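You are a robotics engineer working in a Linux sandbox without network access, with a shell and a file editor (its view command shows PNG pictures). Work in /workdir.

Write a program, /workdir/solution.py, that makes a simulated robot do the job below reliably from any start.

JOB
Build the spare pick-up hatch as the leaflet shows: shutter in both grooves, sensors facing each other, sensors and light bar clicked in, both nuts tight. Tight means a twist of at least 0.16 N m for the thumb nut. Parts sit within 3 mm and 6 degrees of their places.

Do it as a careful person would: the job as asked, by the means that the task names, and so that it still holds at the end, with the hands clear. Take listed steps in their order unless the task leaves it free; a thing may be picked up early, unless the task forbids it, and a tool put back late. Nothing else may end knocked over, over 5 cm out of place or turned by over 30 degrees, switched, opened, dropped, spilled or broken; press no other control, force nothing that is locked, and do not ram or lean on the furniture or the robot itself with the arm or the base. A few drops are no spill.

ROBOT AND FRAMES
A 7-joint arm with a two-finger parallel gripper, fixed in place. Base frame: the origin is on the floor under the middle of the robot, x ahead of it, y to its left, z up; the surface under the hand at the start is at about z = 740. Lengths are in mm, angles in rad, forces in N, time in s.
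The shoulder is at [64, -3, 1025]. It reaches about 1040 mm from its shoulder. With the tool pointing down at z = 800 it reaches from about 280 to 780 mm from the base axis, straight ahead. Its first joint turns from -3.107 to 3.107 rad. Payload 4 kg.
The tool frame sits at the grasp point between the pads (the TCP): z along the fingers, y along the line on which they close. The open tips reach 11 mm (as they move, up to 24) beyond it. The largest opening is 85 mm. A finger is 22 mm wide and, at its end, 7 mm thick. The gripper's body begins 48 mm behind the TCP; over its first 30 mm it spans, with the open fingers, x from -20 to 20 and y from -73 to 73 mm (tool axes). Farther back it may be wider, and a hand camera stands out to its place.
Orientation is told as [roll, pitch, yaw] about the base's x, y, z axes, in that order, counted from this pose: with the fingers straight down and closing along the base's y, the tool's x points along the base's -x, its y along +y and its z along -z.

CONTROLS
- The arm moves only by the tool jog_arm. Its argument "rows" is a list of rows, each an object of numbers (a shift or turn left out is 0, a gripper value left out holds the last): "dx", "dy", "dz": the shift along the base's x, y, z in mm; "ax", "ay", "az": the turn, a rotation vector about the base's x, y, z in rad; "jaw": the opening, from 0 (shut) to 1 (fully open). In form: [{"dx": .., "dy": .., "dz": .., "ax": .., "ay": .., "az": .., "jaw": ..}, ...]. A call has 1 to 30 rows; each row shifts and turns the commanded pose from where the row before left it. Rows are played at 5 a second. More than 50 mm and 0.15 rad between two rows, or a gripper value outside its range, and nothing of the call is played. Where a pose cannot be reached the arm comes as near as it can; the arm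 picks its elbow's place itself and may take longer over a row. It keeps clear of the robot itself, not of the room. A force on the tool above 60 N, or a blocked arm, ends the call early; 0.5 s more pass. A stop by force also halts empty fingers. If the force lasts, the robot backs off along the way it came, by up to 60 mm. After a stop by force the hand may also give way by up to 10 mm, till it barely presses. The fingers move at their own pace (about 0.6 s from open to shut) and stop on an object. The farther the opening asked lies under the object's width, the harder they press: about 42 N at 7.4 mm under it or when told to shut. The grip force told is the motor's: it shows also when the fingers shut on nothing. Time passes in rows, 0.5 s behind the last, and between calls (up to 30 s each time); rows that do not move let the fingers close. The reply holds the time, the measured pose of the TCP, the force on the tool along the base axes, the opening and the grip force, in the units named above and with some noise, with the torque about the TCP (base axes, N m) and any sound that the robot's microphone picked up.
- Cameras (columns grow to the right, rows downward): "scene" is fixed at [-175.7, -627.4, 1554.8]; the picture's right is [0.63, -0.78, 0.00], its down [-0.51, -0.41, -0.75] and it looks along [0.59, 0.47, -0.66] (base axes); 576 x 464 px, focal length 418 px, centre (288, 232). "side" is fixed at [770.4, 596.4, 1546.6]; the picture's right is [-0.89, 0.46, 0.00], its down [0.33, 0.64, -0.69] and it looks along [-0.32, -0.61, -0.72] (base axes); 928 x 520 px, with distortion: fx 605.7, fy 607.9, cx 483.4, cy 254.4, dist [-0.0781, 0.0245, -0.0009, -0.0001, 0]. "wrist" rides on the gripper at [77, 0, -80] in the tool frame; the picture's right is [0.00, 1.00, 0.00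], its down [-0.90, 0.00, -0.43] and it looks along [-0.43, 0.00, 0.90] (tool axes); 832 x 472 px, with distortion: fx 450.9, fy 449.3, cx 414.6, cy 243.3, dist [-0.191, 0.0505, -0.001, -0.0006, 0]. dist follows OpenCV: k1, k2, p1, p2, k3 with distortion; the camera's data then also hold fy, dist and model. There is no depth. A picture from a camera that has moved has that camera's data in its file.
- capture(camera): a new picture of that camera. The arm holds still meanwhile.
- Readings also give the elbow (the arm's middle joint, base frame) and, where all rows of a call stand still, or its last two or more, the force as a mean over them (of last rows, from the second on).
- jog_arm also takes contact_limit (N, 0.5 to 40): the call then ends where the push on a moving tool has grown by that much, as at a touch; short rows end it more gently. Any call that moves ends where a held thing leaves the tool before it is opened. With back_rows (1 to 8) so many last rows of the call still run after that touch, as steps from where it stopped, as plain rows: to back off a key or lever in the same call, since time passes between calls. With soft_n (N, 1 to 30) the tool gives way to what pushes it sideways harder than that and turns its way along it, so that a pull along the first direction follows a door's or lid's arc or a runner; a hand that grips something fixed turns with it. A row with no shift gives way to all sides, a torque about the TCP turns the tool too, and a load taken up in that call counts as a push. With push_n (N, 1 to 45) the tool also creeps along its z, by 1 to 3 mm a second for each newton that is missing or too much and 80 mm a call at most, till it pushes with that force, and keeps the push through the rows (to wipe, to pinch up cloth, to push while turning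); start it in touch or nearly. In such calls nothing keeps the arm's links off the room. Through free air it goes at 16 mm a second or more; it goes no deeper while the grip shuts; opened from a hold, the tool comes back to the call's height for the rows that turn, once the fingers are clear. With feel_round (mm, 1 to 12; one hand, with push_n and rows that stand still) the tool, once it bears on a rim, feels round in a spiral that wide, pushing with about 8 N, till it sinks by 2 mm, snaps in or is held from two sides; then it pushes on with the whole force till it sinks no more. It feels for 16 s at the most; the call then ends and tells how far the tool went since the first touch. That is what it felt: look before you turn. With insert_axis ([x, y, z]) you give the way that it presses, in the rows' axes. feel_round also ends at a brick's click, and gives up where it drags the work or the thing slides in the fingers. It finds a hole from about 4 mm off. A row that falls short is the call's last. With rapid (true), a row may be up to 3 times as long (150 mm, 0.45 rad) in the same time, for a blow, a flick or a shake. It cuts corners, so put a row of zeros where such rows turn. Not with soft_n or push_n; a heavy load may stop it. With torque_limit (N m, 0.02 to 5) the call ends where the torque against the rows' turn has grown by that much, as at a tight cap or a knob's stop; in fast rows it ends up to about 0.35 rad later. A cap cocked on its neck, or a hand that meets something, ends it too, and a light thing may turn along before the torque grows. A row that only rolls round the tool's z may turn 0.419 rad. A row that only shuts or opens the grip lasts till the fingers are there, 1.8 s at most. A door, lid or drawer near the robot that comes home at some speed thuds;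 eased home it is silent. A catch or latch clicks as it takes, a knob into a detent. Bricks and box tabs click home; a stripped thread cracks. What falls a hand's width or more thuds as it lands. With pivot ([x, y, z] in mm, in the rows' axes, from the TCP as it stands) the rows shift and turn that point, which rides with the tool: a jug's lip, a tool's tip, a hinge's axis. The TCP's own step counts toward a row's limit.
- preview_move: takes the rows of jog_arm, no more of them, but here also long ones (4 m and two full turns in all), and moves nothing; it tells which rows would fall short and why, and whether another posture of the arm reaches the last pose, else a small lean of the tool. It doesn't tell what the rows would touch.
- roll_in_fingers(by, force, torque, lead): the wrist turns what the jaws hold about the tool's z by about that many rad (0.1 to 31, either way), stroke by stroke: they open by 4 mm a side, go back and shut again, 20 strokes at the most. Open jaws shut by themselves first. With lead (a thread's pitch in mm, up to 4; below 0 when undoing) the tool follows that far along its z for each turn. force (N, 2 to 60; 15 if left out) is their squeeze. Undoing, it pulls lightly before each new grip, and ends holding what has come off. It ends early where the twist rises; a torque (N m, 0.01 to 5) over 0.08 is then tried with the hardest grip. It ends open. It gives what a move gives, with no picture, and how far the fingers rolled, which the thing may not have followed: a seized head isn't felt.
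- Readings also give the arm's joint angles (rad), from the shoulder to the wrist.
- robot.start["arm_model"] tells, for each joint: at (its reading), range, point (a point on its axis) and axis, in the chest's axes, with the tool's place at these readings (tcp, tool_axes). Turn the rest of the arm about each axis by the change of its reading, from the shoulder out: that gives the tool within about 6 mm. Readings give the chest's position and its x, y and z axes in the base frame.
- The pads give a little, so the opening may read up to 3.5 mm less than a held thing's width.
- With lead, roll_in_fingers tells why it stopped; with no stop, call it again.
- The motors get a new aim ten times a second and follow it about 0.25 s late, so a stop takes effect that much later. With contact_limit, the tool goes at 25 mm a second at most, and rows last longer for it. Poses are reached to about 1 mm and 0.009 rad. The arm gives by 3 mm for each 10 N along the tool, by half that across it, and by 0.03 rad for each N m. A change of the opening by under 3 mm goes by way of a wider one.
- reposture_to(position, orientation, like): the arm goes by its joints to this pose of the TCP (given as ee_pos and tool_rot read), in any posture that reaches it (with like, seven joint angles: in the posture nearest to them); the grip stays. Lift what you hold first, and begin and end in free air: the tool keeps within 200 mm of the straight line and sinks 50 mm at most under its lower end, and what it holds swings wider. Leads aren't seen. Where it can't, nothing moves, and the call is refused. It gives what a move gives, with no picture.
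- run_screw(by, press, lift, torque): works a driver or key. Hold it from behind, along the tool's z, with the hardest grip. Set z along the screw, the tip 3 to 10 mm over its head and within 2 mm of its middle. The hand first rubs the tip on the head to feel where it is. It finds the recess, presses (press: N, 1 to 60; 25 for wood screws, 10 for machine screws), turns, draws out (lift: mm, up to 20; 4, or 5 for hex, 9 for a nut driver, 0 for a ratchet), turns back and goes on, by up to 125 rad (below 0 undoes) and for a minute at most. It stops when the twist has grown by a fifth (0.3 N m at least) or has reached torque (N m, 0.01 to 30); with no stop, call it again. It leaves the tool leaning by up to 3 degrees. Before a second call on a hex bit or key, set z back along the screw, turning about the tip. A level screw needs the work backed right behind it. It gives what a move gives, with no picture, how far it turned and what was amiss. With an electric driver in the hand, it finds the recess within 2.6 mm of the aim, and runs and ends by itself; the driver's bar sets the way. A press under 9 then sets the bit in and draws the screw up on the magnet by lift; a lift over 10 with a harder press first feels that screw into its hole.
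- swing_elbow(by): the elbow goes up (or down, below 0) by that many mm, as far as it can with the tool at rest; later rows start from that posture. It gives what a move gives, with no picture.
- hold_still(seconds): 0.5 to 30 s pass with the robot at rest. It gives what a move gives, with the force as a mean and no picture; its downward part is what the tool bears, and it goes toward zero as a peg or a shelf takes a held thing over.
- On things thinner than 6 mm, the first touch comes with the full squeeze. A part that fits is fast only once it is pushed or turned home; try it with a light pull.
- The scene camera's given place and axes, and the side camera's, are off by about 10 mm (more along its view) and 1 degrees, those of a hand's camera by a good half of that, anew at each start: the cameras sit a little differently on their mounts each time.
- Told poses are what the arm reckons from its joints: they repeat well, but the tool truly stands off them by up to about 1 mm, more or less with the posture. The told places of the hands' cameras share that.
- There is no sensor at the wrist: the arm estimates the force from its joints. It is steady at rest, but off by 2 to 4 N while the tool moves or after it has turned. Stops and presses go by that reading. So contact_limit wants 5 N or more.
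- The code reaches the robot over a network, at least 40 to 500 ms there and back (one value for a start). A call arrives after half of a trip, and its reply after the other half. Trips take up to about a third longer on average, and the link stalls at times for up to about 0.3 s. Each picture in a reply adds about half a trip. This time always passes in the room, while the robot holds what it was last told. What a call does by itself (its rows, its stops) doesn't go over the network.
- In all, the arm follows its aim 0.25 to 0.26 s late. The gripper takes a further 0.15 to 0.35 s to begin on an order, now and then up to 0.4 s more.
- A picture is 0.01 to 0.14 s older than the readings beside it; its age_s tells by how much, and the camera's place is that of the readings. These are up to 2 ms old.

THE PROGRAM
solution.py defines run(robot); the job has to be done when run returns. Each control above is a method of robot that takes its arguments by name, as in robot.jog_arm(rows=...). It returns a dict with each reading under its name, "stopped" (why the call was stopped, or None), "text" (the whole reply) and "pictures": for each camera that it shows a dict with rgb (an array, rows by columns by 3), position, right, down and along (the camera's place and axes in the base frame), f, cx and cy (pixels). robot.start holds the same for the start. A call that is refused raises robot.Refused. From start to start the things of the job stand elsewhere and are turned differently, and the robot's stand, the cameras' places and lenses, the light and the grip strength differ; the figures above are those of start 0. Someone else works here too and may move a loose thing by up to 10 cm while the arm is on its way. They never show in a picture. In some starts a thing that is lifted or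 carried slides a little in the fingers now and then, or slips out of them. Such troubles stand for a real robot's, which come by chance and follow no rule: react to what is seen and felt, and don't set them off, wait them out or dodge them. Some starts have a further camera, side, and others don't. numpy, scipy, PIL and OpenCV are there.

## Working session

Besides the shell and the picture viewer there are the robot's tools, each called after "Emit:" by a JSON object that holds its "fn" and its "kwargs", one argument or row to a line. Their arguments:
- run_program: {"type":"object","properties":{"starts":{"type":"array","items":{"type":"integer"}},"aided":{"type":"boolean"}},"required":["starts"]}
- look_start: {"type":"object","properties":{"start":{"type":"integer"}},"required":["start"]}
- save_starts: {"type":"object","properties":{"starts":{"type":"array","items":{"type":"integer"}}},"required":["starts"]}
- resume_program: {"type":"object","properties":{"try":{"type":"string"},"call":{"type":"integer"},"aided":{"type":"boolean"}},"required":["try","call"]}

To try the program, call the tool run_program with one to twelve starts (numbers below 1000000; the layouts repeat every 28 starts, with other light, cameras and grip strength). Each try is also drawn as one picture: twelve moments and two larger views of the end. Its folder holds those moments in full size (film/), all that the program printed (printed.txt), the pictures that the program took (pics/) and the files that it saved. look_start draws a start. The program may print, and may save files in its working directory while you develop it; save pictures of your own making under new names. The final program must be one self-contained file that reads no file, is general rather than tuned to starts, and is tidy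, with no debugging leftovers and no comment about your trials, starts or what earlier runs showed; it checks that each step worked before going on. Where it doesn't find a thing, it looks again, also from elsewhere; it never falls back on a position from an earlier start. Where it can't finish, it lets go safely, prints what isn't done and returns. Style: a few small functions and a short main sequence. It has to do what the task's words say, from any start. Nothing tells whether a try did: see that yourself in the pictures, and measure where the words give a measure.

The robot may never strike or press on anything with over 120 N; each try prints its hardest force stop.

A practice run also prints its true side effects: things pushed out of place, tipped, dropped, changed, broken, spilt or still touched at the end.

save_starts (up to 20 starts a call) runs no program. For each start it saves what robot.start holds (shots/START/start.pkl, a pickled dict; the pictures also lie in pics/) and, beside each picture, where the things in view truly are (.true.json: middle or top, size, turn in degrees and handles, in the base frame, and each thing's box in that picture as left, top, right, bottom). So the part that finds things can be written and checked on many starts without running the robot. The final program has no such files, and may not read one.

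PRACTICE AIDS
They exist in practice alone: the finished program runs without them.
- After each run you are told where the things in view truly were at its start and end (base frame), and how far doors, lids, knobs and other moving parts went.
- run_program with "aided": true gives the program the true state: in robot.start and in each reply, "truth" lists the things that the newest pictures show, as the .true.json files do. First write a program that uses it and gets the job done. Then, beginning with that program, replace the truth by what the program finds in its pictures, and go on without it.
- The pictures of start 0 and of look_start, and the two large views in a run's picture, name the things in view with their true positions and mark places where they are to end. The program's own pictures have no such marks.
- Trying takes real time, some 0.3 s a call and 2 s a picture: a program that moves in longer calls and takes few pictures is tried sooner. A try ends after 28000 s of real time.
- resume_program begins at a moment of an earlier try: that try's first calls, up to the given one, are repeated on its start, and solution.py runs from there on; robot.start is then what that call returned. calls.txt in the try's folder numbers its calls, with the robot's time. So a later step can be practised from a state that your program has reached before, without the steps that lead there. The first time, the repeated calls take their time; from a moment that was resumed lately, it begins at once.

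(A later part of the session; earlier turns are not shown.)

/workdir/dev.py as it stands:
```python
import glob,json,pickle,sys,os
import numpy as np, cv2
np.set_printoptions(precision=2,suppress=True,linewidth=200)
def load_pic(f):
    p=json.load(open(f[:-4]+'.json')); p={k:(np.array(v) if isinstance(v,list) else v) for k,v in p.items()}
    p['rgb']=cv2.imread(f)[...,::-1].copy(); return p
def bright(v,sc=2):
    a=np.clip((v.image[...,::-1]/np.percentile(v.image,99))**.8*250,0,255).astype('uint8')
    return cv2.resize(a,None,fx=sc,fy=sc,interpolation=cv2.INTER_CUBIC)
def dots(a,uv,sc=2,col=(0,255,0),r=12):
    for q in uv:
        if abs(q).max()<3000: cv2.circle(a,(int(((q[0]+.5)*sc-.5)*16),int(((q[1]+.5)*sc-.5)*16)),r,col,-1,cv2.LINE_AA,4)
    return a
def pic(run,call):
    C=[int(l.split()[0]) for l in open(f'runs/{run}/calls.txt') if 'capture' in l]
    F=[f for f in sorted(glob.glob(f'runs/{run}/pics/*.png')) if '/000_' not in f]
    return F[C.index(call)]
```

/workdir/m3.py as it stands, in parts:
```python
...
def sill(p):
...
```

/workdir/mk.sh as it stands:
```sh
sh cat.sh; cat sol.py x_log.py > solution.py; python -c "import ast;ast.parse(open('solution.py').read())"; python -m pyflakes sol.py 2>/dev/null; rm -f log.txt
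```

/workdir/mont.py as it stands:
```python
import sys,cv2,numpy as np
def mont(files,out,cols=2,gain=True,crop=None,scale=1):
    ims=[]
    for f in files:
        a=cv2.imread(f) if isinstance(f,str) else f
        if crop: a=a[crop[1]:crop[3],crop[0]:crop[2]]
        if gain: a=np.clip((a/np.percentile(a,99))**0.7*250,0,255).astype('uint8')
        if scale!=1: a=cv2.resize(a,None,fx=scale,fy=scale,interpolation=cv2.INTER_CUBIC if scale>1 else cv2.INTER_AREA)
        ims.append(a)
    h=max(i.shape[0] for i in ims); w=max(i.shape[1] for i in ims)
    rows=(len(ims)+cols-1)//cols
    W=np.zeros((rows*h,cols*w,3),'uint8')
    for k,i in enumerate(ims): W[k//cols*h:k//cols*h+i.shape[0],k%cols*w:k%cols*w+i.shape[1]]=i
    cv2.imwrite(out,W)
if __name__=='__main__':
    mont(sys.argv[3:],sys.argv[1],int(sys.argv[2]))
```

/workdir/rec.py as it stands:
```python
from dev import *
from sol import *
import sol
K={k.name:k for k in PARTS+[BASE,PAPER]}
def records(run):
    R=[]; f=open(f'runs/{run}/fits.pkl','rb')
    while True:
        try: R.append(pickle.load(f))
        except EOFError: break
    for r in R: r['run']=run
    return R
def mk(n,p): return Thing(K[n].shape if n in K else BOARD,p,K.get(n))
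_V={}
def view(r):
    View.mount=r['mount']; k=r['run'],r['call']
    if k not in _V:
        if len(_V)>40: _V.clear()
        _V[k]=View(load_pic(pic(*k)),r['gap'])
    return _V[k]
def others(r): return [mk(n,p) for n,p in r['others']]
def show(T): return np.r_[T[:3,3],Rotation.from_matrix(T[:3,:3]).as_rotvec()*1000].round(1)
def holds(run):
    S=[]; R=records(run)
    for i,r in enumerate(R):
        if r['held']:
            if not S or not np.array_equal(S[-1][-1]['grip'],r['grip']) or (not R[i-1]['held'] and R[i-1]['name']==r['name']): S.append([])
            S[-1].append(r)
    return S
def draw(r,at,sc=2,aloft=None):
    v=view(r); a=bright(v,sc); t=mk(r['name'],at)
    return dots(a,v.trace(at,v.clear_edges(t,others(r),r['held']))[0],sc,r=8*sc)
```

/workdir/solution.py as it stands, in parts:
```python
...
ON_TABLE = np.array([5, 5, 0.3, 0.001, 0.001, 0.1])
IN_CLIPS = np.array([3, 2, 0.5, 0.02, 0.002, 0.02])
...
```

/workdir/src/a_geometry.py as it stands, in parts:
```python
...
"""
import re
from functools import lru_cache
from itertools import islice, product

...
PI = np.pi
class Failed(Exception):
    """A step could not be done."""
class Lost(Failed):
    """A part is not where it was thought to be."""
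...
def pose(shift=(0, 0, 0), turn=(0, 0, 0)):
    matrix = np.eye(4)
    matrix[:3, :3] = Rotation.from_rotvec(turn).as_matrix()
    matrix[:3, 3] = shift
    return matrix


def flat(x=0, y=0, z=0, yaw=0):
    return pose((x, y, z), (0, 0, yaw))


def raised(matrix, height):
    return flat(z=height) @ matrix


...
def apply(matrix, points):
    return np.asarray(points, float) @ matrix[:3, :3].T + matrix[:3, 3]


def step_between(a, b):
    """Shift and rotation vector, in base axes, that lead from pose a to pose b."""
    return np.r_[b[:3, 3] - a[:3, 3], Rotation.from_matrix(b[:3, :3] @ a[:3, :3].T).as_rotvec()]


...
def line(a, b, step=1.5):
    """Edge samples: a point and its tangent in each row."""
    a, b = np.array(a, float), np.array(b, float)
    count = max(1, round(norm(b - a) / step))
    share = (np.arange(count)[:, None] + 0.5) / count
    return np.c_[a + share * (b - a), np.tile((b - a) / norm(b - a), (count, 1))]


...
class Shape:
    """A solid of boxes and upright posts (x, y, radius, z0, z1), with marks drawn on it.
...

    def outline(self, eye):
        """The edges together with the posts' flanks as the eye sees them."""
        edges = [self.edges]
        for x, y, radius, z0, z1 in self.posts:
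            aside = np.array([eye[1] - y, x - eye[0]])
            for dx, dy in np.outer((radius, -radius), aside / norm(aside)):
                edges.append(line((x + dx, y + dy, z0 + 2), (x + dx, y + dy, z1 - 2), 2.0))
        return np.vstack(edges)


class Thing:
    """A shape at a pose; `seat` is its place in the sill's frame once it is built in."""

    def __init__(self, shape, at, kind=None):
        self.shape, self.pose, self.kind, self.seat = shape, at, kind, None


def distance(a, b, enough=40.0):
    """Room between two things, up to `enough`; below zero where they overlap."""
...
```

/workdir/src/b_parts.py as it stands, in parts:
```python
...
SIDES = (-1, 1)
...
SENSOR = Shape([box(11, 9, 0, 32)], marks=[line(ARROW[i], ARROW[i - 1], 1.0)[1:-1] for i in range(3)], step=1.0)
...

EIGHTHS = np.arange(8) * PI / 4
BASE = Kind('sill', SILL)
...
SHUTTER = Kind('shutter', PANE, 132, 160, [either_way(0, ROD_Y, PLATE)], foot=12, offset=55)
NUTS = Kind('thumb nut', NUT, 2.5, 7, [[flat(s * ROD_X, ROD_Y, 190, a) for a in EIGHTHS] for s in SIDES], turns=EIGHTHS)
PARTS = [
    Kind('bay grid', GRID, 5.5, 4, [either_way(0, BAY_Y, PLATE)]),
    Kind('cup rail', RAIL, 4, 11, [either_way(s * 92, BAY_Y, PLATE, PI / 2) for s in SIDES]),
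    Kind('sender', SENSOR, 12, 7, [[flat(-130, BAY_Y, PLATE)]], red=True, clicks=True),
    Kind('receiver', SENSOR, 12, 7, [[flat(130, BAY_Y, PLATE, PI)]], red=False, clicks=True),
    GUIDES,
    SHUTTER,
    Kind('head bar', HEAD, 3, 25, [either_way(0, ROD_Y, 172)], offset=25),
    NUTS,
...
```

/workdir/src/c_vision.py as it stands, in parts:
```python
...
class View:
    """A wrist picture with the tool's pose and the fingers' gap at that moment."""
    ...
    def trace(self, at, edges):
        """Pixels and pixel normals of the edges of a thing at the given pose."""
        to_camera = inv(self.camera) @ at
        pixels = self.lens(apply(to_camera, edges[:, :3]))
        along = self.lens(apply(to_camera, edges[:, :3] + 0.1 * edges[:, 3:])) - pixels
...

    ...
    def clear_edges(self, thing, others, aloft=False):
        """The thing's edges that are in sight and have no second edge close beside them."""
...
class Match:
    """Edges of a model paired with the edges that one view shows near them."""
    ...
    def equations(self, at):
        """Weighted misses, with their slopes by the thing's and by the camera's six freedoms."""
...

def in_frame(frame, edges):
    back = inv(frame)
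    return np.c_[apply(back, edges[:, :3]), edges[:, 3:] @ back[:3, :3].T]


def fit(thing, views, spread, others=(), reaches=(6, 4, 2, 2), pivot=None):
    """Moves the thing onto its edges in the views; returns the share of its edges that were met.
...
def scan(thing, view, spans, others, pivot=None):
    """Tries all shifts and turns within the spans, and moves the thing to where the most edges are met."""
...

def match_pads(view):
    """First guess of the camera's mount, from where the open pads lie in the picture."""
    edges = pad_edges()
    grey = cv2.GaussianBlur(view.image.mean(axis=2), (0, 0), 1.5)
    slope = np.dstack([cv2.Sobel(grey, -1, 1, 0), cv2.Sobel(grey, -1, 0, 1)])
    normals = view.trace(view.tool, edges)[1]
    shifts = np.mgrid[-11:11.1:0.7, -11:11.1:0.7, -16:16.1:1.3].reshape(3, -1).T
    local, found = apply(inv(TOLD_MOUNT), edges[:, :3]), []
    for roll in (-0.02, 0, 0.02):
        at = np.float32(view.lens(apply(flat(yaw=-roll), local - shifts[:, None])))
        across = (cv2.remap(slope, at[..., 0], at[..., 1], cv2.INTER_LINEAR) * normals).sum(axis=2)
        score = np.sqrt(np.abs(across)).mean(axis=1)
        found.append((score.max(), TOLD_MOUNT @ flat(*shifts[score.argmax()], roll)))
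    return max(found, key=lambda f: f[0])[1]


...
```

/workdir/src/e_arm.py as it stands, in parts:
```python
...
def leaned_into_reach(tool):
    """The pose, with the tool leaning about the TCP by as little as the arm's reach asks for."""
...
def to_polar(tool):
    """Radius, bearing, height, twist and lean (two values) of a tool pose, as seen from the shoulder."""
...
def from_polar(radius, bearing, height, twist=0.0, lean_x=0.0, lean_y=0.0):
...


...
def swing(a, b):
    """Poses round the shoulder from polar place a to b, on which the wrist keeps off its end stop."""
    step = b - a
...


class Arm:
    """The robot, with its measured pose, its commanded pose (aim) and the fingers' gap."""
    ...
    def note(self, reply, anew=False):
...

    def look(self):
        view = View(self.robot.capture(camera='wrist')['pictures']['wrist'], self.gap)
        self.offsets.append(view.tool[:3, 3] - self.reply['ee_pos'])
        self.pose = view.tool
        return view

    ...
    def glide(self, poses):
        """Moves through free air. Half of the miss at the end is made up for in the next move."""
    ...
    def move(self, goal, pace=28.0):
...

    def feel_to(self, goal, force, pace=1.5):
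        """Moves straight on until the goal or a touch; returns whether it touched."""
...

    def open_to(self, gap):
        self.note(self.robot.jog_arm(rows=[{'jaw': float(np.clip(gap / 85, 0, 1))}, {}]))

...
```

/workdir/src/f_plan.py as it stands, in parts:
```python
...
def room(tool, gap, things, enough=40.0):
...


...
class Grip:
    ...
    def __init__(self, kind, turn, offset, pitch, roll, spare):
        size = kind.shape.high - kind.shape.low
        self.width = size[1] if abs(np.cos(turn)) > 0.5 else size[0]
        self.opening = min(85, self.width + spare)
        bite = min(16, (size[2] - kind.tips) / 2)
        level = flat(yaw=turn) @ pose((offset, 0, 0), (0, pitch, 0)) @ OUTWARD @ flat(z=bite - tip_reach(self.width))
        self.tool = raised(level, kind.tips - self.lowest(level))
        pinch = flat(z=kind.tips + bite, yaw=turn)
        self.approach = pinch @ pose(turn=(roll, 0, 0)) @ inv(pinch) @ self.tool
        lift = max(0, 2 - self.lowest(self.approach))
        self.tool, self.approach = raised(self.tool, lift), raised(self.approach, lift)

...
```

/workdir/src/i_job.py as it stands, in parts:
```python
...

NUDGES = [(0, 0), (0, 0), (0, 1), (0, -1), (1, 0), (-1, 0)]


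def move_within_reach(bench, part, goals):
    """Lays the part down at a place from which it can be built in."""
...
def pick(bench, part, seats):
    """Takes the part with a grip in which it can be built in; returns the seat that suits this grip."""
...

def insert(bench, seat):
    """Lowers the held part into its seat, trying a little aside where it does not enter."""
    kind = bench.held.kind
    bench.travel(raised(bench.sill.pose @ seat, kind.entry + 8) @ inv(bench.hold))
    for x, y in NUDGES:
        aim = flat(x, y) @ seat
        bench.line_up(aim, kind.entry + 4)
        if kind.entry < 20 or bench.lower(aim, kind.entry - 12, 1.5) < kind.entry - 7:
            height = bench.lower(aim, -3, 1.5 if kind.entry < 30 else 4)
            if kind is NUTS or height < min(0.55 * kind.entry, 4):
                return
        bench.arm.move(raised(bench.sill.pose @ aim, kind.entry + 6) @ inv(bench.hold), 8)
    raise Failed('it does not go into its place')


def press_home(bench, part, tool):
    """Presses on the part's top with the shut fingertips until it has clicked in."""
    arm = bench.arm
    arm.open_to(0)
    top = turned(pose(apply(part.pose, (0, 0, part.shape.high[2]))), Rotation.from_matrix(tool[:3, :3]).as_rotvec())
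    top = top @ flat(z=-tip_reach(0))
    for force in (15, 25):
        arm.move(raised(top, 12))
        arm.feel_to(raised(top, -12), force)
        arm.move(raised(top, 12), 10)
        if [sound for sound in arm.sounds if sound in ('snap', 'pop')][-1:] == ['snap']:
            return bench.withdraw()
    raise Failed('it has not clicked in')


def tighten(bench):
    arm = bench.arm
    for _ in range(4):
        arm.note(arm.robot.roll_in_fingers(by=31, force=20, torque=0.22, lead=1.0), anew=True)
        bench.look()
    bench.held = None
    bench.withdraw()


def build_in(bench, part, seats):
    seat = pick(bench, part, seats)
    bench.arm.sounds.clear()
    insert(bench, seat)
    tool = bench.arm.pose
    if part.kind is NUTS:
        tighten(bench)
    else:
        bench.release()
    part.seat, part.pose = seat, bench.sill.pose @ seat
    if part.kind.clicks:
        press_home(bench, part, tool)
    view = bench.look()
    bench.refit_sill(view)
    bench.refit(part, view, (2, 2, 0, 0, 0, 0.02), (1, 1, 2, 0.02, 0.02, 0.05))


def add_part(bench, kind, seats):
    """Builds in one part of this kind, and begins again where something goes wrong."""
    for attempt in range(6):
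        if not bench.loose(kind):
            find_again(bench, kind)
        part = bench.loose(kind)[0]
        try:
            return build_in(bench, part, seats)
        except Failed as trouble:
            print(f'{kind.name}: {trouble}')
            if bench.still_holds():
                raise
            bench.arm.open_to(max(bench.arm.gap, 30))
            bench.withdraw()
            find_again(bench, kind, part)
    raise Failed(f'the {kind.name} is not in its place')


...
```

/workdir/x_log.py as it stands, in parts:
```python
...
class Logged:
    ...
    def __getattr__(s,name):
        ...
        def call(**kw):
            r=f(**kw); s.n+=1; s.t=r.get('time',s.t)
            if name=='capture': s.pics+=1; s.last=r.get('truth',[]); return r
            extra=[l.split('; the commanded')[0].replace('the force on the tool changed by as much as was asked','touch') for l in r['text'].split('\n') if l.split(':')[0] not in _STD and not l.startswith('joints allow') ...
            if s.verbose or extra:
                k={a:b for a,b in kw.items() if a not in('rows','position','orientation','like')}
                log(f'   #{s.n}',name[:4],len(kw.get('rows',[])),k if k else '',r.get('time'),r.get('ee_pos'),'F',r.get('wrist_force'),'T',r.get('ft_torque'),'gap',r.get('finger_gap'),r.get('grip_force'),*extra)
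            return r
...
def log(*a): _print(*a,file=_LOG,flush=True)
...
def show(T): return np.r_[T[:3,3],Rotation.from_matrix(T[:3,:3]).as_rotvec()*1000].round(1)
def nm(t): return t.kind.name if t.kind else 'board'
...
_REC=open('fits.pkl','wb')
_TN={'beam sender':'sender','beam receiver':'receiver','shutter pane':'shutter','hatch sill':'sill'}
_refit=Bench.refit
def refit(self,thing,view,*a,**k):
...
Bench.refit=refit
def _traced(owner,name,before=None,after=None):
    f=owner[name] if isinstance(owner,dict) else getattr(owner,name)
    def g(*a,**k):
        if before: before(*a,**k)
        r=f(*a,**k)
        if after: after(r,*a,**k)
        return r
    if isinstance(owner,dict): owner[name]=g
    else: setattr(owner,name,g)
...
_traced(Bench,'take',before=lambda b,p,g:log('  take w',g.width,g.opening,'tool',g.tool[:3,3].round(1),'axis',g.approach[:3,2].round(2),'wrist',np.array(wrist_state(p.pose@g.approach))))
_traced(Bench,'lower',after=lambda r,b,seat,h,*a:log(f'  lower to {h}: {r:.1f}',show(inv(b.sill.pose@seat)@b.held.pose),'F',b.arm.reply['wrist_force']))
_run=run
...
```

```bash
cd /workdir; cat > ov.py <<'E'
from rec import *
from mont import mont
ims=[]; sc=int(sys.argv[1])
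for a in sys.argv[2:]:
    run,call,name,which=a.split(':')[:4]; r=[r for r in records(run) if r['call']==int(call) and name in r['name']][0]
    for w in which.split(','):
        im=draw(r,r[w],sc); v=view(r); t=mk(r['name'],r[w]); P=v.trace(r[w],v.clear_edges(t,others(r),r['held']))[0]
        c=((P.min(0)+P.max(0))/2*sc).astype(int); x0,y0=np.clip(c-(400,400),0,(832*sc-800,472*sc-800)); ims.append(im[y0:y0+800,x0:x0+800])
mont(ims,'v/a.png',2,gain=False)
E
python ov.py 3 014_start16:177:sill:old,new 014_start5:148:sill:old,new
```

```text
(no output)
```

View /workdir/v/a.png

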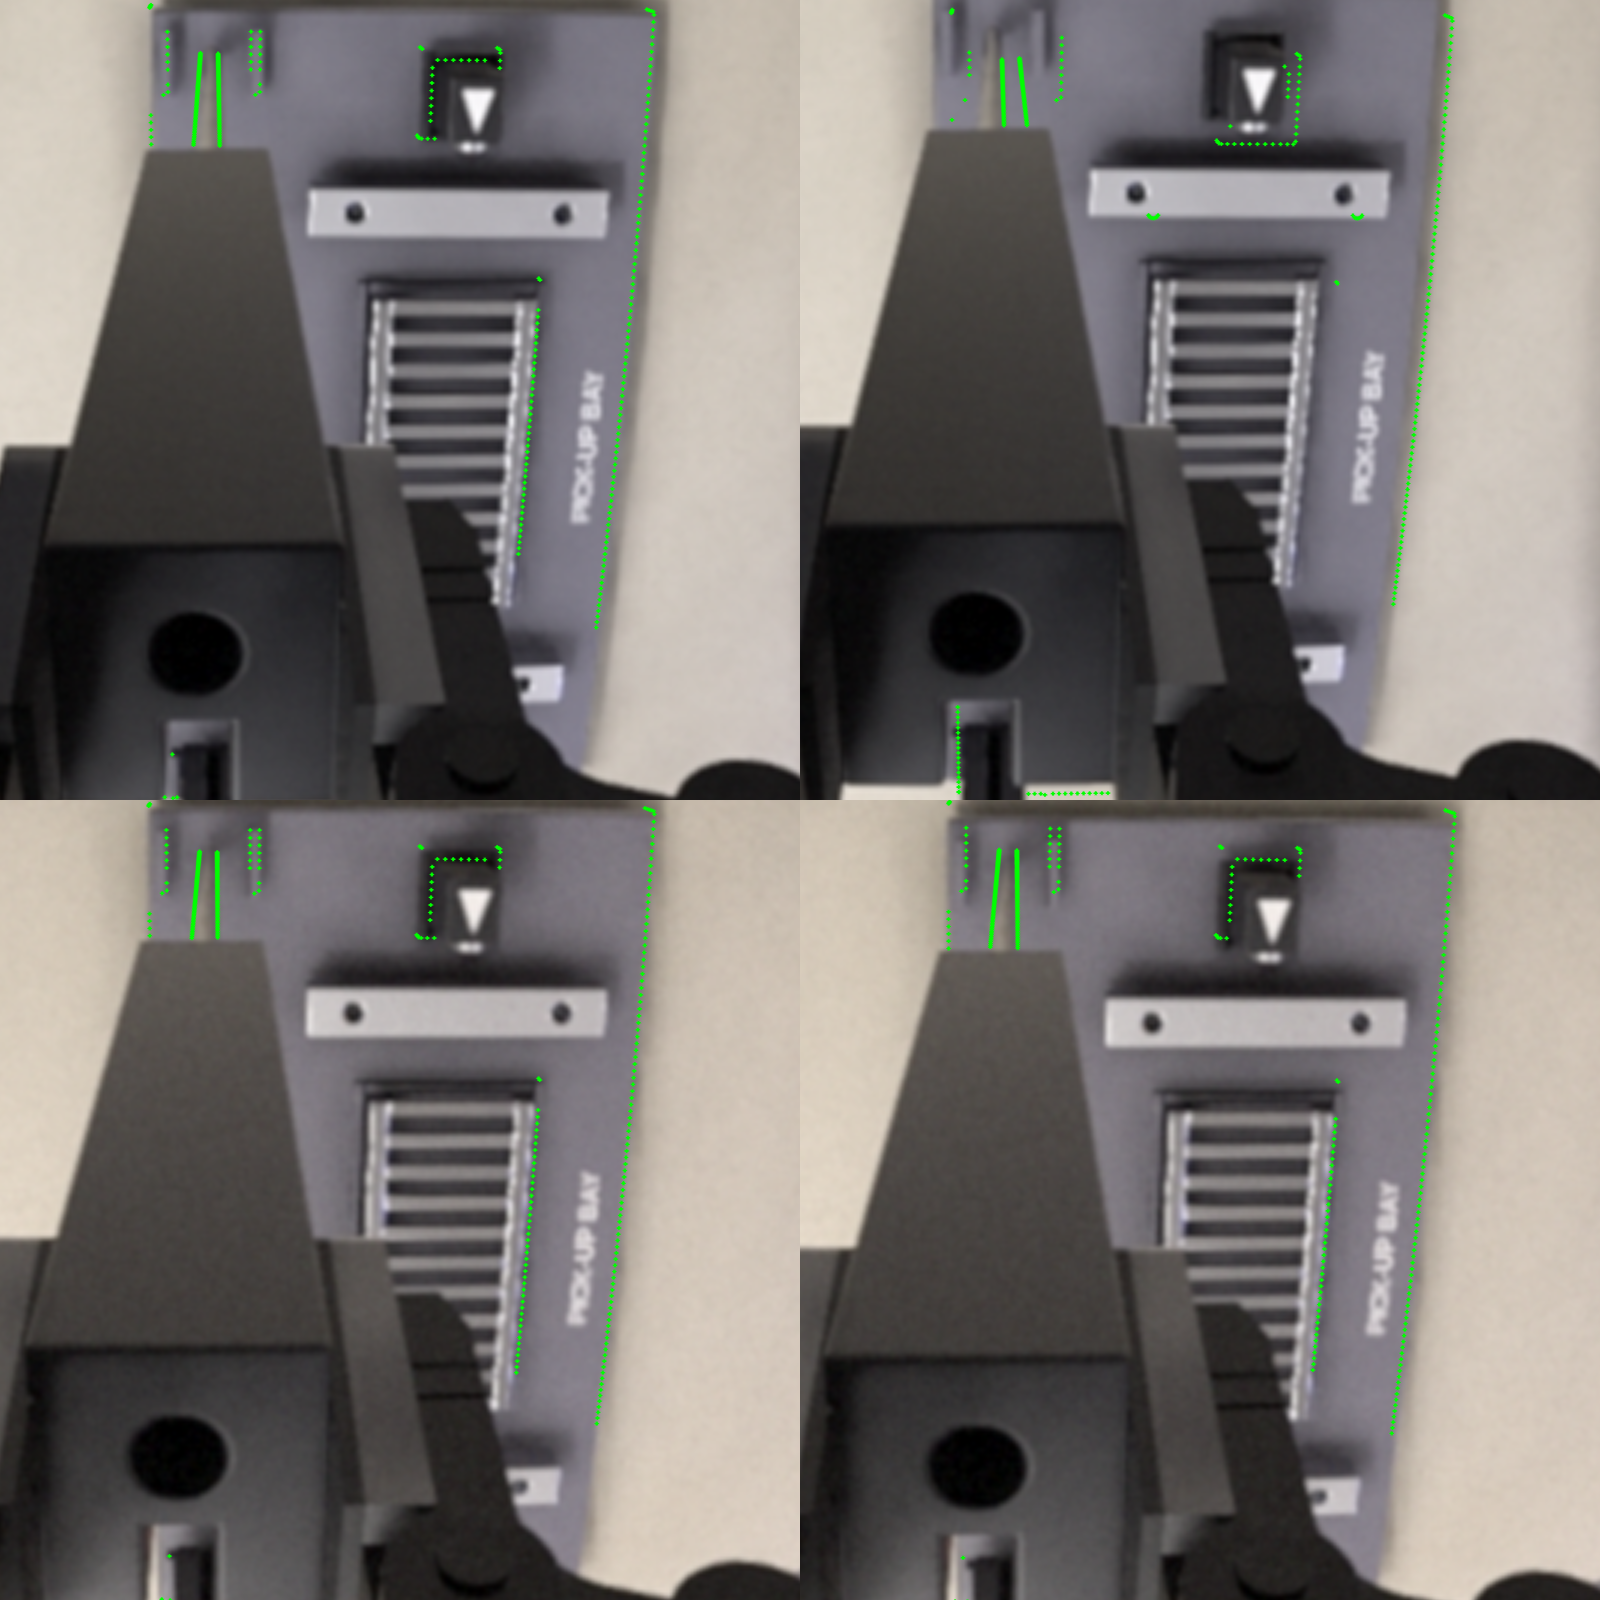

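```bash
cd /workdir; python - <<'E'
def sub(f,a,b):
    s=open(f).read(); assert s.count(a)==1,(f,a,s.count(a)); open(f,'w').write(s.replace(a,b))
f='src/a_geometry.py'
sub(f,'import re\nfrom functools','import re\nfrom copy import copy\nfrom functools')
sub(f,'''def step_between(a, b):''','''def carried(matrix, edges):
    """Edge samples (a point and its tangent in each row), moved by the pose."""
    return np.c_[apply(matrix, edges[:, :3]), edges[:, 3:] @ matrix[:3, :3].T]


def step_between(a, b):''')
sub(f,'''    def outline(self, eye):''','''    def joined(self, other, at):
        """This shape with another one built into it at a pose that is square to its axes."""
        both, square = copy(self), np.c_[np.round(at[:3, :3]), at[:3, 3]]
        for name in ('boxes', 'cover'):
            setattr(both, name, np.vstack([getattr(self, name), np.sort(apply(square, getattr(other, name)), axis=1)]))
        both.edges = np.vstack([self.edges, carried(at, other.edges)])
        both.creases = np.vstack([self.creases, carried(at, other.creases)])
        both.skin = np.vstack([self.skin, apply(at, other.skin)])
        both.low, both.high = both.skin.min(axis=0), both.skin.max(axis=0)
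        return both

    def outline(self, eye):''')
sub(f,'''    """A shape at a pose; `seat` is its place in the sill's frame once it is built in."""
''','''    """A shape at a pose."""
''')
sub(f,"self.shape, self.pose, self.kind, self.seat = shape, at, kind, None","self.shape, self.pose, self.kind = shape, at, kind")
sub(f,'''    """Edge samples: a point and its tangent in each row."""\n''','')
f='src/c_vision.py'
sub(f,'''def in_frame(frame, edges):
    back = inv(frame)
    return np.c_[apply(back, edges[:, :3]), edges[:, 3:] @ back[:3, :3].T]


''','')
s=open(f).read().replace('in_frame(frame, ','carried(inv(frame), '); open(f,'w').write(s)
sub(f,'''def match_pads(view):''','''def as_seen(thing, view, others):
    """The thing's shape with just those edges that the view shows well, lying where it shows them."""
    edges = view.clear_edges(thing, others, aloft=True)
    match = Match(view, thing.pose, edges, 2.5)
    misses, slopes, _ = match.equations(thing.pose)
    edges[:, :3] -= misses[:, None] * slopes[:, :3] / (norm(slopes[:, :3], axis=1, keepdims=True) ** 2 + 1e-9)
    return Shape(rough=thing.shape.boxes, marks=[edges[match.trust > 0.9]])


def match_pads(view):''')
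f='src/b_parts.py'
s=open(f).read()
a=s.index('EIGHTHS =')
s=s[:a]+s[a:].replace('PLATE','FLOOR').replace('ROD_Y, 172)','ROD_Y, FLOOR + 160)').replace('ROD_Y, 190','ROD_Y, FLOOR + 178').replace('EIGHTHS = np.arange(8) * PI / 4','FLOOR, EIGHTHS = 12.6, np.arange(8) * PI / 4')
open(f,'w').write(s)
sub('src/e_arm.py','''    def open_to(self, gap):''','''    def feel_round(self, radius):
        """Presses down and feels round for the hole."""
        self.note(self.robot.jog_arm(rows=[{}] * 3, push_n=9, feel_round=radius, insert_axis=[0, 0, -1]), anew=True)

    def open_to(self, gap):''')
E
cat > src/g_bench.py <<'E'

# ---------------------------------------------------------------- handling

class Bench:
    """The arm, the things on the table, and the part in the hand (held) with its pose there (hold)."""

    def __init__(self, robot):
        self.arm, self.things, self.table, self.bearing = Arm(robot), [], 740.0, 0.0
        self.sill = self.area = self.held = self.hold = self.grip = self.gripped = None

    def others(self, thing):
        return [other for other in self.things if other is not thing]

    def loose(self, kind):
        return [thing for thing in self.things if thing.kind is kind]

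    def is_clear(self, tool, margin=24):
        things = self.others(self.held)
        load = [Thing(self.held.shape, tool @ self.hold)] if self.held else []
        return room(tool, self.arm.gap, things, margin) >= margin and all(
            distance(part, thing, margin) >= margin for part in load for thing in things)

    def travel(self, goal):
        """Rises as far as needed, swings over the things, and comes down on the goal."""
        start, end = to_polar(self.arm.aim), to_polar(goal)
        for height in np.arange(max(start[2], end[2], self.table + 100), 1300, 20):
            up, over = (np.r_[place[:2], height, place[3:]] for place in (start, end))
            if all(map(self.is_clear, [leaned_into_reach(from_polar(*up)), *swing(up, over)])):
                return self.arm.glide(swing(start, up) + swing(up, over) + swing(over, end))
        raise Failed('there is no free way')

    def refit(self, thing, view, spread=ON_TABLE, spans=(14, 14, 0, 0, 0, 0.12)):
        """Corrects the thing's pose by the view; returns the share of its edges that were met."""
        others, moved = self.others(thing), copy(thing)
        support = fit(thing, [view], spread, others, (3, 2))
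        scan(moved, view, spans, others)
        rival = fit(moved, [view], spread, others, (2.5, 2))
        if rival > support + 0.15 * (thing is self.sill):
            thing.pose, support = moved.pose, rival
        return support

    def refit_sill(self, view):
        return self.refit(self.sill, view, (0.7, 0.7, 0.2, 0.001, 0.001, 0.005), (10, 10, 0, 0, 0, 0.04))

    def still_holds(self):
        """Tells by the fingers' gap whether the part is in the hand, and gives it up if not."""
        if self.held and abs(self.arm.gap - self.grip.width + 1) > 3.5:
            self.held.pose, self.held = self.arm.pose @ self.hold, None
        return self.held is not None

    def check_hold(self):
        """Measures how the part has slid and turned since it was gripped; returns the view."""
        if not self.still_holds():
            raise Lost('it is not in the fingers')
        view, others = self.arm.look(), self.others(self.held)
        seen = Thing(self.gripped.shape, view.tool @ self.gripped.pose)
        scan(seen, view, (1.5, 0, 10, 0, 0.08, 0), others, self.grip.pinch)
        support = fit(seen, [view], (0.3, 0.1, 2, 0.001, 0.01, 0.001), others, (2.5, 2), self.grip.pinch)
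        self.held.pose, self.hold = seen.pose, inv(view.tool) @ seen.pose
        return view, support

    def take(self, part, grip):
        arm = self.arm
        arm.open_to(grip.opening)
        self.travel(leaned_into_reach(raised(part.pose @ grip.approach, 60)))
        if self.refit(part, arm.look(), IN_CLIPS if part.kind is SHUTTER else ON_TABLE) < 0.55:
            raise Lost('it is not where it was seen')
        goal = part.pose @ grip.approach
        arm.move(raised(goal, 25))
        if arm.feel_to(goal, 10, 4):
            raise Lost('the fingers met something')
        arm.open_to(0)
        slack = (inv(goal) @ arm.pose)[:3, 3] * (1, 0, 1)
        self.held, self.grip, self.hold = part, grip, inv(grip.tool @ flat(*slack))
        if not self.still_holds():
            raise Lost('the fingers missed it')
        self.memorise_hold()
        arm.move(goal @ inv(grip.approach) @ flat(z=35) @ grip.approach, 10)

    def memorise_hold(self):
        """Notes how the part looks in the shut fingers while it still stands on the table."""
        part, view = self.held, self.arm.look()
        part.pose = view.tool @ self.hold
        support = fit(part, [view], (1, 0.1, 0.2, 0.001, 0.002, 0.001), self.others(part), (4, 2), self.grip.pinch)
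        self.hold = inv(view.tool) @ part.pose
        self.gripped = Thing(as_seen(part, view, self.others(part)), self.hold)
        return support

    def line_up(self, seat, height):
        """Brings the held part to that height over its seat, by what the camera shows of both."""
        for _ in range(3):
            view = self.check_hold()[0]
            self.refit_sill(view)
            goal = raised(self.sill.pose @ seat, height) @ inv(self.hold)
            miss = step_between(view.tool, goal)
            self.arm.move(goal, 4)
            if norm(miss[:2]) < 3 and norm(miss[3:]) < 0.02:
                break

    def height_over(self, seat):
        """How high the held part's higher end is over its seat."""
        ends = np.outer(SIDES, (self.held.shape.high[0], 0, 0))
        return apply(inv(self.sill.pose @ seat) @ self.arm.pose @ self.hold, ends)[:, 2].max()

    def lower(self, seat, height):
        """Lowers the held part straight down, until that height over its seat or a touch."""
        drop = self.height_over(seat) - height
        self.arm.feel_to(raised(self.arm.aim, -max(drop, 0)), 8, 1.5 if drop < 30 else 4)
        self.check_hold()
        return self.height_over(seat)

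    def release(self):
        self.held.pose, self.held = self.arm.pose @ self.hold, None
        self.arm.open_to(self.arm.gap + 11)
        self.withdraw()

    def withdraw(self):
        self.arm.move(leaned_into_reach(raised(self.arm.pose, 50)), 10)

    def set_down(self, place):
        """Puts the held part down at that pose on the table."""
        self.travel(raised(place, 25) @ inv(self.hold))
        self.check_hold()
        self.arm.move(raised(place, 8) @ inv(self.hold), 8)
        self.arm.feel_to(raised(place, -3) @ inv(self.hold), 6)
        part = self.held
        self.release()
        part.pose = flat(*part.pose[:2, 3], place[2, 3], np.arctan2(part.pose[1, 0], part.pose[0, 0]))

E
python - <<'E'
def sub(f,a,b):
    s=open(f).read(); assert s.count(a)==1,(f,a,s.count(a)); open(f,'w').write(s.replace(a,b))
sub('src/f_plan.py','''        pinch = flat(z=kind.tips + bite, yaw=turn)
        self.approach = pinch @ pose(turn=(roll, 0, 0)) @ inv(pinch) @ self.tool
''','''        self.pinch = flat(yaw=turn) @ flat(offset, 0, kind.tips + bite)
        self.approach = self.pinch @ pose(turn=(roll, 0, 0)) @ inv(self.pinch) @ self.tool
''')
sub('src/h_find.py','bench.look()','bench.arm.look()')
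f='src/i_job.py'
s=open(f).read()
a=s.index('def insert('); b=s.index('def press_home(')
s=s[:a]+'''def sinks_to(bench, seat, height, slack):
    """Lowers the held part, feeling round where it catches; tells whether it got down to that height."""
    if bench.lower(seat, height - 3) > height + slack and not bench.arm.clicked():
        bench.arm.feel_round(3)
        bench.lower(seat, height - 3)
    return bench.height_over(seat) <= height + slack or bench.arm.clicked()


def insert(bench, seat):
    kind = bench.held.kind
    bench.travel(raised(bench.sill.pose @ seat, kind.entry + 9) @ inv(bench.hold))
    for attempt in range(4):
        bench.line_up(OFFSET(attempt) @ seat, kind.entry + 5)
        if kind.entry < 20 or sinks_to(bench, seat, kind.entry - 10, 0):
            if sinks_to(bench, seat, 0, 6 if kind is NUTS else min(0.55 * kind.entry, 4)):
                return
        bench.arm.move(raised(bench.arm.aim, kind.entry + 6 - bench.height_over(seat)), 8)
    raise Failed('it does not go into its place')


'''+s[b:]
s=s.replace("        if [sound for sound in arm.sounds if sound in ('snap', 'pop')][-1:] == ['snap']:","        if arm.clicked():")
s=s.replace('NUDGES = [(0, 0), (0, 0), (0, 1), (0, -1), (1, 0), (-1, 0)]\n\n\n','')
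a=s.index('def tighten('); b=s.index('def add_part(')
s=s[:a]+'''def tighten(bench):
    """Turns the nut down until the twist rises to its limit."""
    arm, bench.held = bench.arm, None
    for _ in range(5):
        arm.note(arm.robot.roll_in_fingers(by=31, force=20, torque=0.22, lead=1.0), anew=True)
        if 'torque asked for' in arm.reply['text']:
            return bench.withdraw()
    raise Failed('it does not get tight')


def build_in(bench, part, seats):
    seat = pick(bench, part, seats)
    bench.arm.sounds.clear()
    insert(bench, seat)
    tool = bench.arm.pose
    if part.kind is NUTS:
        tighten(bench)
    else:
        bench.release()
    part.pose = bench.sill.pose @ seat
    if part.kind.clicks:
        press_home(bench, part, tool)
    view = bench.arm.look()
    bench.refit_sill(view)
    part.pose = bench.sill.pose @ seat
    bench.refit(part, view, (0.7, 0.7, 0.3, 0.003, 0.003, 0.01), (3, 3, 0, 0, 0, 0.02))
    at = inv(bench.sill.pose) @ part.pose
    bench.things.remove(part)
    bench.sill.shape = bench.sill.shape.joined(part.shape, flat(*at[:3, 3]) if part.kind is NUTS else at)


'''+s[b:]
open(f,'w').write(s)
sub('src/e_arm.py','''    def look(self):''','''    def clicked(self):
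        """Whether a catch was heard to take, and not to let go again."""
        return [sound for sound in self.sounds if sound in ('snap', 'pop')][-1:] == ['snap']

    def look(self):''')
s=open('x_log.py').read()
a=s.index('_refit=Bench.refit'); b=s.index('def _traced')
s=s[:a]+'''_SEATED=[]
def _truth(self,thing,view):
    r=self.arm.robot; mid=apply(thing.pose,(thing.shape.low+thing.shape.high)/2+(1.5*(thing.shape is SENSOR),0,0))
    T=sorted([t for t in r.last if _TN.get(t['name'],t['name'])==nm(thing)],key=lambda t:norm(mid-t['centre']))[:1]
    return T,(['true-est',(view.tool[:3,:3].T@(T[0]['centre']-mid)).round(1),'tilt',T[0].get('tilt')] if T else [])
def _rec(self,thing,view,old,s,T,what):
    held=thing is self.held
    _pk.dump(dict(call=self.arm.robot.n,what=what,name=nm(thing),held=held,old=old,new=thing.pose,support=s,gap=view.gap,mount=View.mount,others=[(nm(t),t.pose) for t in self.others(thing)],truth=T,seated=list(_SEATED),grip=self.grip.tool if held else None,pinch=self.grip.pinch if held else None),_REC); _REC.flush()
_joined=Shape.joined
def joined(self,other,at):
    _SEATED.append(([k.name for k in PARTS if k.shape is other][0],at)); log('  seated',show(at)); return _joined(self,other,at)
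Shape.joined=joined
_look=Arm.look
def look(self): self.view=_look(self); return self.view
Arm.look=look
_refit=Bench.refit
def refit(self,thing,view,*a,**k):
    old=thing.pose; s=_refit(self,thing,view,*a,**k); T,tr=_truth(self,thing,view); _rec(self,thing,view,old,s,T,'refit')
    log(f'  #{self.arm.robot.n} fit',nm(thing),f'{s:.2f}',show(inv(old)@thing.pose),*tr); return s
Bench.refit=refit
_check=Bench.check_hold
def check_hold(self):
    view,s=out=_check(self); old=view.tool@self.gripped.pose; T,tr=_truth(self,self.held,view); _rec(self,self.held,view,old,s,T,'check'); p=self.grip.pinch
    log(f'  #{self.arm.robot.n} hold',f'{s:.2f}',show(inv(old@p)@self.held.pose@p)[[0,2,4]],*tr); return out
Bench.check_hold=check_hold
_memo=Bench.memorise_hold
def memorise_hold(self):
    h=self.hold; s=_memo(self); view=self.arm.view; old=view.tool@h; T,tr=_truth(self,self.held,view); _rec(self,self.held,view,old,s,T,'memo'); p=self.grip.pinch
    log(f'  #{self.arm.robot.n} memo',f'{s:.2f}',len(self.gripped.shape.edges),show(inv(old@p)@self.held.pose@p)[[0,2,4]],*tr); return s
Bench.memorise_hold=memorise_hold
'''+s[b:]
s=s.replace("_traced(Bench,'lower',after=lambda r,b,seat,h,*a:log(f'  lower to {h}: {r:.1f}'","_traced(Bench,'lower',after=lambda r,b,seat,h,*a:log(f'  lower to {h}: {r:.1f}'")
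s=s.replace("if s.verbose or extra:","if s.verbose or (extra and not(len(extra)==1 and extra[0].endswith('touch'))):")
open('x_log.py','w').write(s)
E
sh mk.sh; rm -f fits.pkl; cat >> solution.py <<'E'
_rng=np.random.default_rng()
def OFFSET(n):
    a=_rng.uniform(0,2*PI); o=(2.3*np.cos(a),2.3*np.sin(a)) if n==0 else (0,0); log('  offset',np.round(o,1)); return flat(*o)
E
python -c "import solution"; rm -f log.txt fits.pkl
```

```text
(no output)
```

Emit:
{"fn": "run_program", "kwargs": {
  "starts": [0,13,5,16],
  "aided": true
}}

```text
start 0: the program ran to its end; ended at 512 s after 238 calls; force stops 0; side effects: hatch shutter is still touched; picture: runs/015_start0/film.png
truly, at the start (base frame, mm): hatch sill middle [601.0, -87.0, 839.0], turned 7.0 degrees; door guide middle [529.0, 255.0, 832.0], turned -180.0 degrees; cup rail middle [620.0, -514.0, 747.0], turned -156.0 degrees; door guide middle [514.0, 167.0, 832.0], turned 160.0 degrees; cup rail middle [499.0, -506.0, 747.0], turned -165.0 degrees; bay grid middle [386.0, -466.0, 746.0], turned 36.0 degrees; shutter pane middle [584.0, 200.0, 828.0], turned -100.0 degrees; head bar middle [505.0, -323.0, 751.0], turned -1.0 degrees; beam sender middle [277.0, 78.0, 756.0], turned -63.0 degrees; beam receiver middle [316.0, 207.0, 756.0], turned -104.0 degrees; thumb nut middle [335.0, -91.0, 746.0], turned 136.0 degrees; thumb nut middle [407.0, 180.0, 746.0], turned 57.0 degrees; light bar middle [423.0, -251.0, 748.0], turned -161.0 degrees; parts board middle [552.0, 206.0, 761.0], turned -100.0 degrees
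truly, at the end (base frame, mm): hatch sill middle [601.0, -87.0, 839.0], turned 7.0 degrees; door guide middle [733.0, -6.0, 833.0], turned -176.0 degrees; cup rail middle [694.0, -94.0, 760.0], turned -173.0 degrees; door guide middle [455.0, -39.0, 833.0], turned 4.0 degrees; cup rail middle [512.0, -117.0, 760.0], turned -173.0 degrees; bay grid middle [603.0, -105.0, 759.0], turned 7.0 degrees; shutter pane middle [597.0, -21.0, 969.0], turned -173.0 degrees; head bar middle [505.0, -323.0, 751.0], turned -1.0 degrees; beam sender middle [476.0, -120.0, 769.0], turned 7.0 degrees; beam receiver middle [731.0, -90.0, 769.0], turned 7.0 degrees; thumb nut middle [335.0, -91.0, 746.0], turned 136.0 degrees; thumb nut middle [407.0, 180.0, 746.0], turned 57.0 degrees; light bar middle [423.0, -251.0, 748.0], turned -161.0 degrees; parts board middle [552.0, 206.0, 761.0], turned -100.0 degrees
cup rail: the fingers missed it
shutter: it does not go into its place
rt, seats)
  File "solution.py", line 1261, in g
    r=f(*a,**k)
  File "solution.py", line 1158, in build_in
    insert(bench, seat)
    ~~~~~~^^^^^^^^^^^^^
  File "solution.py", line 1127, in insert
    raise Failed('it does not go into its place')
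<run_path>.Failed: it does not go into its place

start 13: the program ran to its end; ended at 175 s after 77 calls; force stops 0; side effects: none; picture: runs/015_start13/film.png
truly, at the start (base frame, mm): hatch sill middle [449.0, -68.0, 839.0], turned -89.0 degrees; door guide middle [422.0, 284.0, 832.0], turned -162.0 degrees; cup rail middle [571.0, -404.0, 747.0], turned 87.0 degrees; door guide middle [435.0, 196.0, 832.0], turned 178.0 degrees; cup rail middle [624.0, -499.0, 747.0], turned 16.0 degrees; bay grid middle [356.0, -431.0, 746.0], turned 124.0 degrees; shutter pane middle [492.0, 249.0, 828.0], turned -82.0 degrees; head bar middle [427.0, -321.0, 751.0], turned -178.0 degrees; beam sender middle [655.0, 186.0, 756.0], turned -88.0 degrees; beam receiver middle [284.0, 181.0, 756.0], turned -69.0 degrees; thumb nut middle [321.0, 264.0, 746.0], turned 32.0 degrees; thumb nut middle [308.0, 90.0, 746.0], turned 175.0 degrees; light bar middle [626.0, -5.0, 748.0], turned -122.0 degrees; hatch leaflet middle [792.0, -333.0, 873.0], turned -88.0 degrees
truly, at the end (base frame, mm): hatch sill middle [449.0, -68.0, 839.0], turned -89.0 degrees; door guide middle [422.0, 284.0, 832.0], turned -162.0 degrees; cup rail middle [571.0, -404.0, 747.0], turned 87.0 degrees; door guide middle [435.0, 196.0, 832.0], turned 178.0 degrees; cup rail middle [624.0, -499.0, 747.0], turned 16.0 degrees; bay grid middle [452.0, -96.0, 762.0], turned 89.0 degrees; shutter pane middle [492.0, 249.0, 828.0], turned -82.0 degrees; head bar middle [427.0, -321.0, 751.0], turned -178.0 degrees; beam sender middle [655.0, 186.0, 756.0], turned -88.0 degrees; beam receiver middle [284.0, 181.0, 756.0], turned -69.0 degrees; thumb nut middle [321.0, 264.0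, 746.0], turned 32.0 degrees; thumb nut middle [308.0, 90.0, 746.0], turned 175.0 degrees; light bar middle [626.0, -5.0, 748.0], turned -122.0 degrees; parts board middle [459.0, 245.0, 761.0], turned -82.0 degrees
bay grid: the arm did not get where it was sent
olution.py", line 1190, in add_part
    find_again(bench, kind, part)
    ~~~~~~~~~~^^^^^^^^^^^^^^^^^^^
  File "solution.py", line 1261, in g
    r=f(*a,**k)
  File "solution.py", line 1080, in find_again
    raise Failed(f'no {kind.name} is to be seen')
<run_path>.Failed: no bay grid is to be seen

start 5: the program ran to its end; ended at 907 s after 300 calls; force stops 0; side effects: none; picture: runs/015_start5/film.png
truly, at the start (base frame, mm): hatch sill middle [396.0, 383.0, 839.0], turned 26.0 degrees; door guide middle [146.0, 698.0, 832.0], turned -123.0 degrees; cup rail middle [542.0, 88.0, 747.0], turned 57.0 degrees; door guide middle [211.0, 637.0, 832.0], turned -143.0 degrees; cup rail middle [728.0, 191.0, 747.0], turned -49.0 degrees; bay grid middle [867.0, 193.0, 746.0], turned 51.0 degrees; shutter pane middle [223.0, 714.0, 828.0], turned -43.0 degrees; head bar middle [530.0, 202.0, 751.0], turned 43.0 degrees; beam sender middle [301.0, 560.0, 756.0], turned 72.0 degrees; beam receiver middle [137.0, 408.0, 756.0], turned 143.0 degrees; thumb nut middle [210.0, 504.0, 746.0], turned -110.0 degrees; thumb nut middle [174.0, 435.0, 746.0], turned -117.0 degrees; light bar middle [620.0, 209.0, 748.0], turned 36.0 degrees
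truly, at the end (base frame, mm): hatch sill middle [396.0, 383.0, 839.0], turned 26.0 degrees; door guide middle [241.0, 381.0, 833.0], turned 26.0 degrees; cup rail middle [320.0, 327.0, 760.0], turned 25.0 degrees; door guide middle [494.0, 501.0, 833.0], turned -152.0 degrees; cup rail middle [486.0, 406.0, 760.0], turned -154.0 degrees; bay grid middle [405.0, 366.0, 759.0], turned 26.0 degrees; shutter pane middle [368.0, 442.0, 829.0], turned 25.0 degrees; head bar middle [367.0, 442.0, 924.0], turned 26.0 degrees; beam sender middle [288.0, 311.0, 769.0], turned 26.0 degrees; beam receiver middle [520.0, 422.0, 769.0], turned 25.0 degrees; thumb nut middle [497.0, 503.0, 937.0], turned 18.0 degrees; thumb nut middle [239.0, 380.0, 937.0], turned -2.0 degrees; light bar middle [367.0, 442.0, 940.0], turned 25.0 degrees; parts board middle [200.0, 690.0, 761.0], turned -43.0 degrees; hatch leaflet middle [752.0, 487.0, 873.0], turned -52.0 degrees
door guide: the arm did not get where it was sent

start 16: the program ran to its end; ended at 765 s after 299 calls; force stops 0; side effects: hatch nut0 is still touched; picture: runs/015_start16/film.png
truly, at the start (base frame, mm): hatch sill middle [579.0, -71.0, 839.0], turned -6.0 degrees; door guide middle [592.0, 307.0, 832.0], turned -155.0 degrees; cup rail middle [417.0, -216.0, 747.0], turned 82.0 degrees; door guide middle [616.0, 221.0, 832.0], turned -175.0 degrees; cup rail middle [720.0, -419.0, 747.0], turned 0.0 degrees; bay grid middle [425.0, -455.0, 746.0], turned 107.0 degrees; shutter pane middle [666.0, 280.0, 828.0], turned -75.0 degrees; head bar middle [537.0, -271.0, 751.0], turned 2.0 degrees; beam sender middle [791.0, 47.0, 756.0], turned -48.0 degrees; beam receiver middle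 [372.0, -7.0, 756.0], turned 79.0 degrees; thumb nut middle [488.0, 101.0, 746.0], turned 75.0 degrees; thumb nut middle [437.0, 133.0, 746.0], turned 16.0 degrees; light bar middle [612.0, -413.0, 748.0], turned 91.0 degrees
truly, at the end (base frame, mm): hatch sill middle [579.0, -71.0, 839.0], turned -6.0 degrees; door guide middle [726.0, -21.0, 833.0], turned 174.0 degrees; cup rail middle [487.0, -79.0, 760.0], turned -6.0 degrees; door guide middle [447.0, 9.0, 833.0], turned -6.0 degrees; cup rail middle [668.0, -98.0, 760.0], turned 174.0 degrees; bay grid middle [577.0, -89.0, 759.0], turned 174.0 degrees; shutter pane middle [588.0, -6.0, 829.0], turned 174.0 degrees; head bar middle [587.0, -6.0, 924.0], turned -6.0 degrees; beam sender middle [450.0, -75.0, 769.0], turned -6.0 degrees; beam receiver middle [705.0, -102.0, 769.0], turned -6.0 degrees; thumb nut middle [729.0, -21.0, 953.0], turned 13.0 degrees; thumb nut middle [444.0, 9.0, 937.0], turned 151.0 degrees; light bar middle [612.0, -413.0, 748.0], turned 91.0 degrees; hatch leaflet middle [899.0, -268.0, 873.0], turned -88.0 degrees; parts board middle [634.0, 272.0, 761.0], turned -75.0 degrees
bay grid: the fingers missed it
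thumb nut: it does not go into its place
rt, seats)
  File "solution.py", line 1261, in g
    r=f(*a,**k)
  File "solution.py", line 1158, in build_in
    insert(bench, seat)
    ~~~~~~^^^^^^^^^^^^^
  File "solution.py", line 1127, in insert
    raise Failed('it does not go into its place')
<run_path>.Failed: it does not go into its place
```

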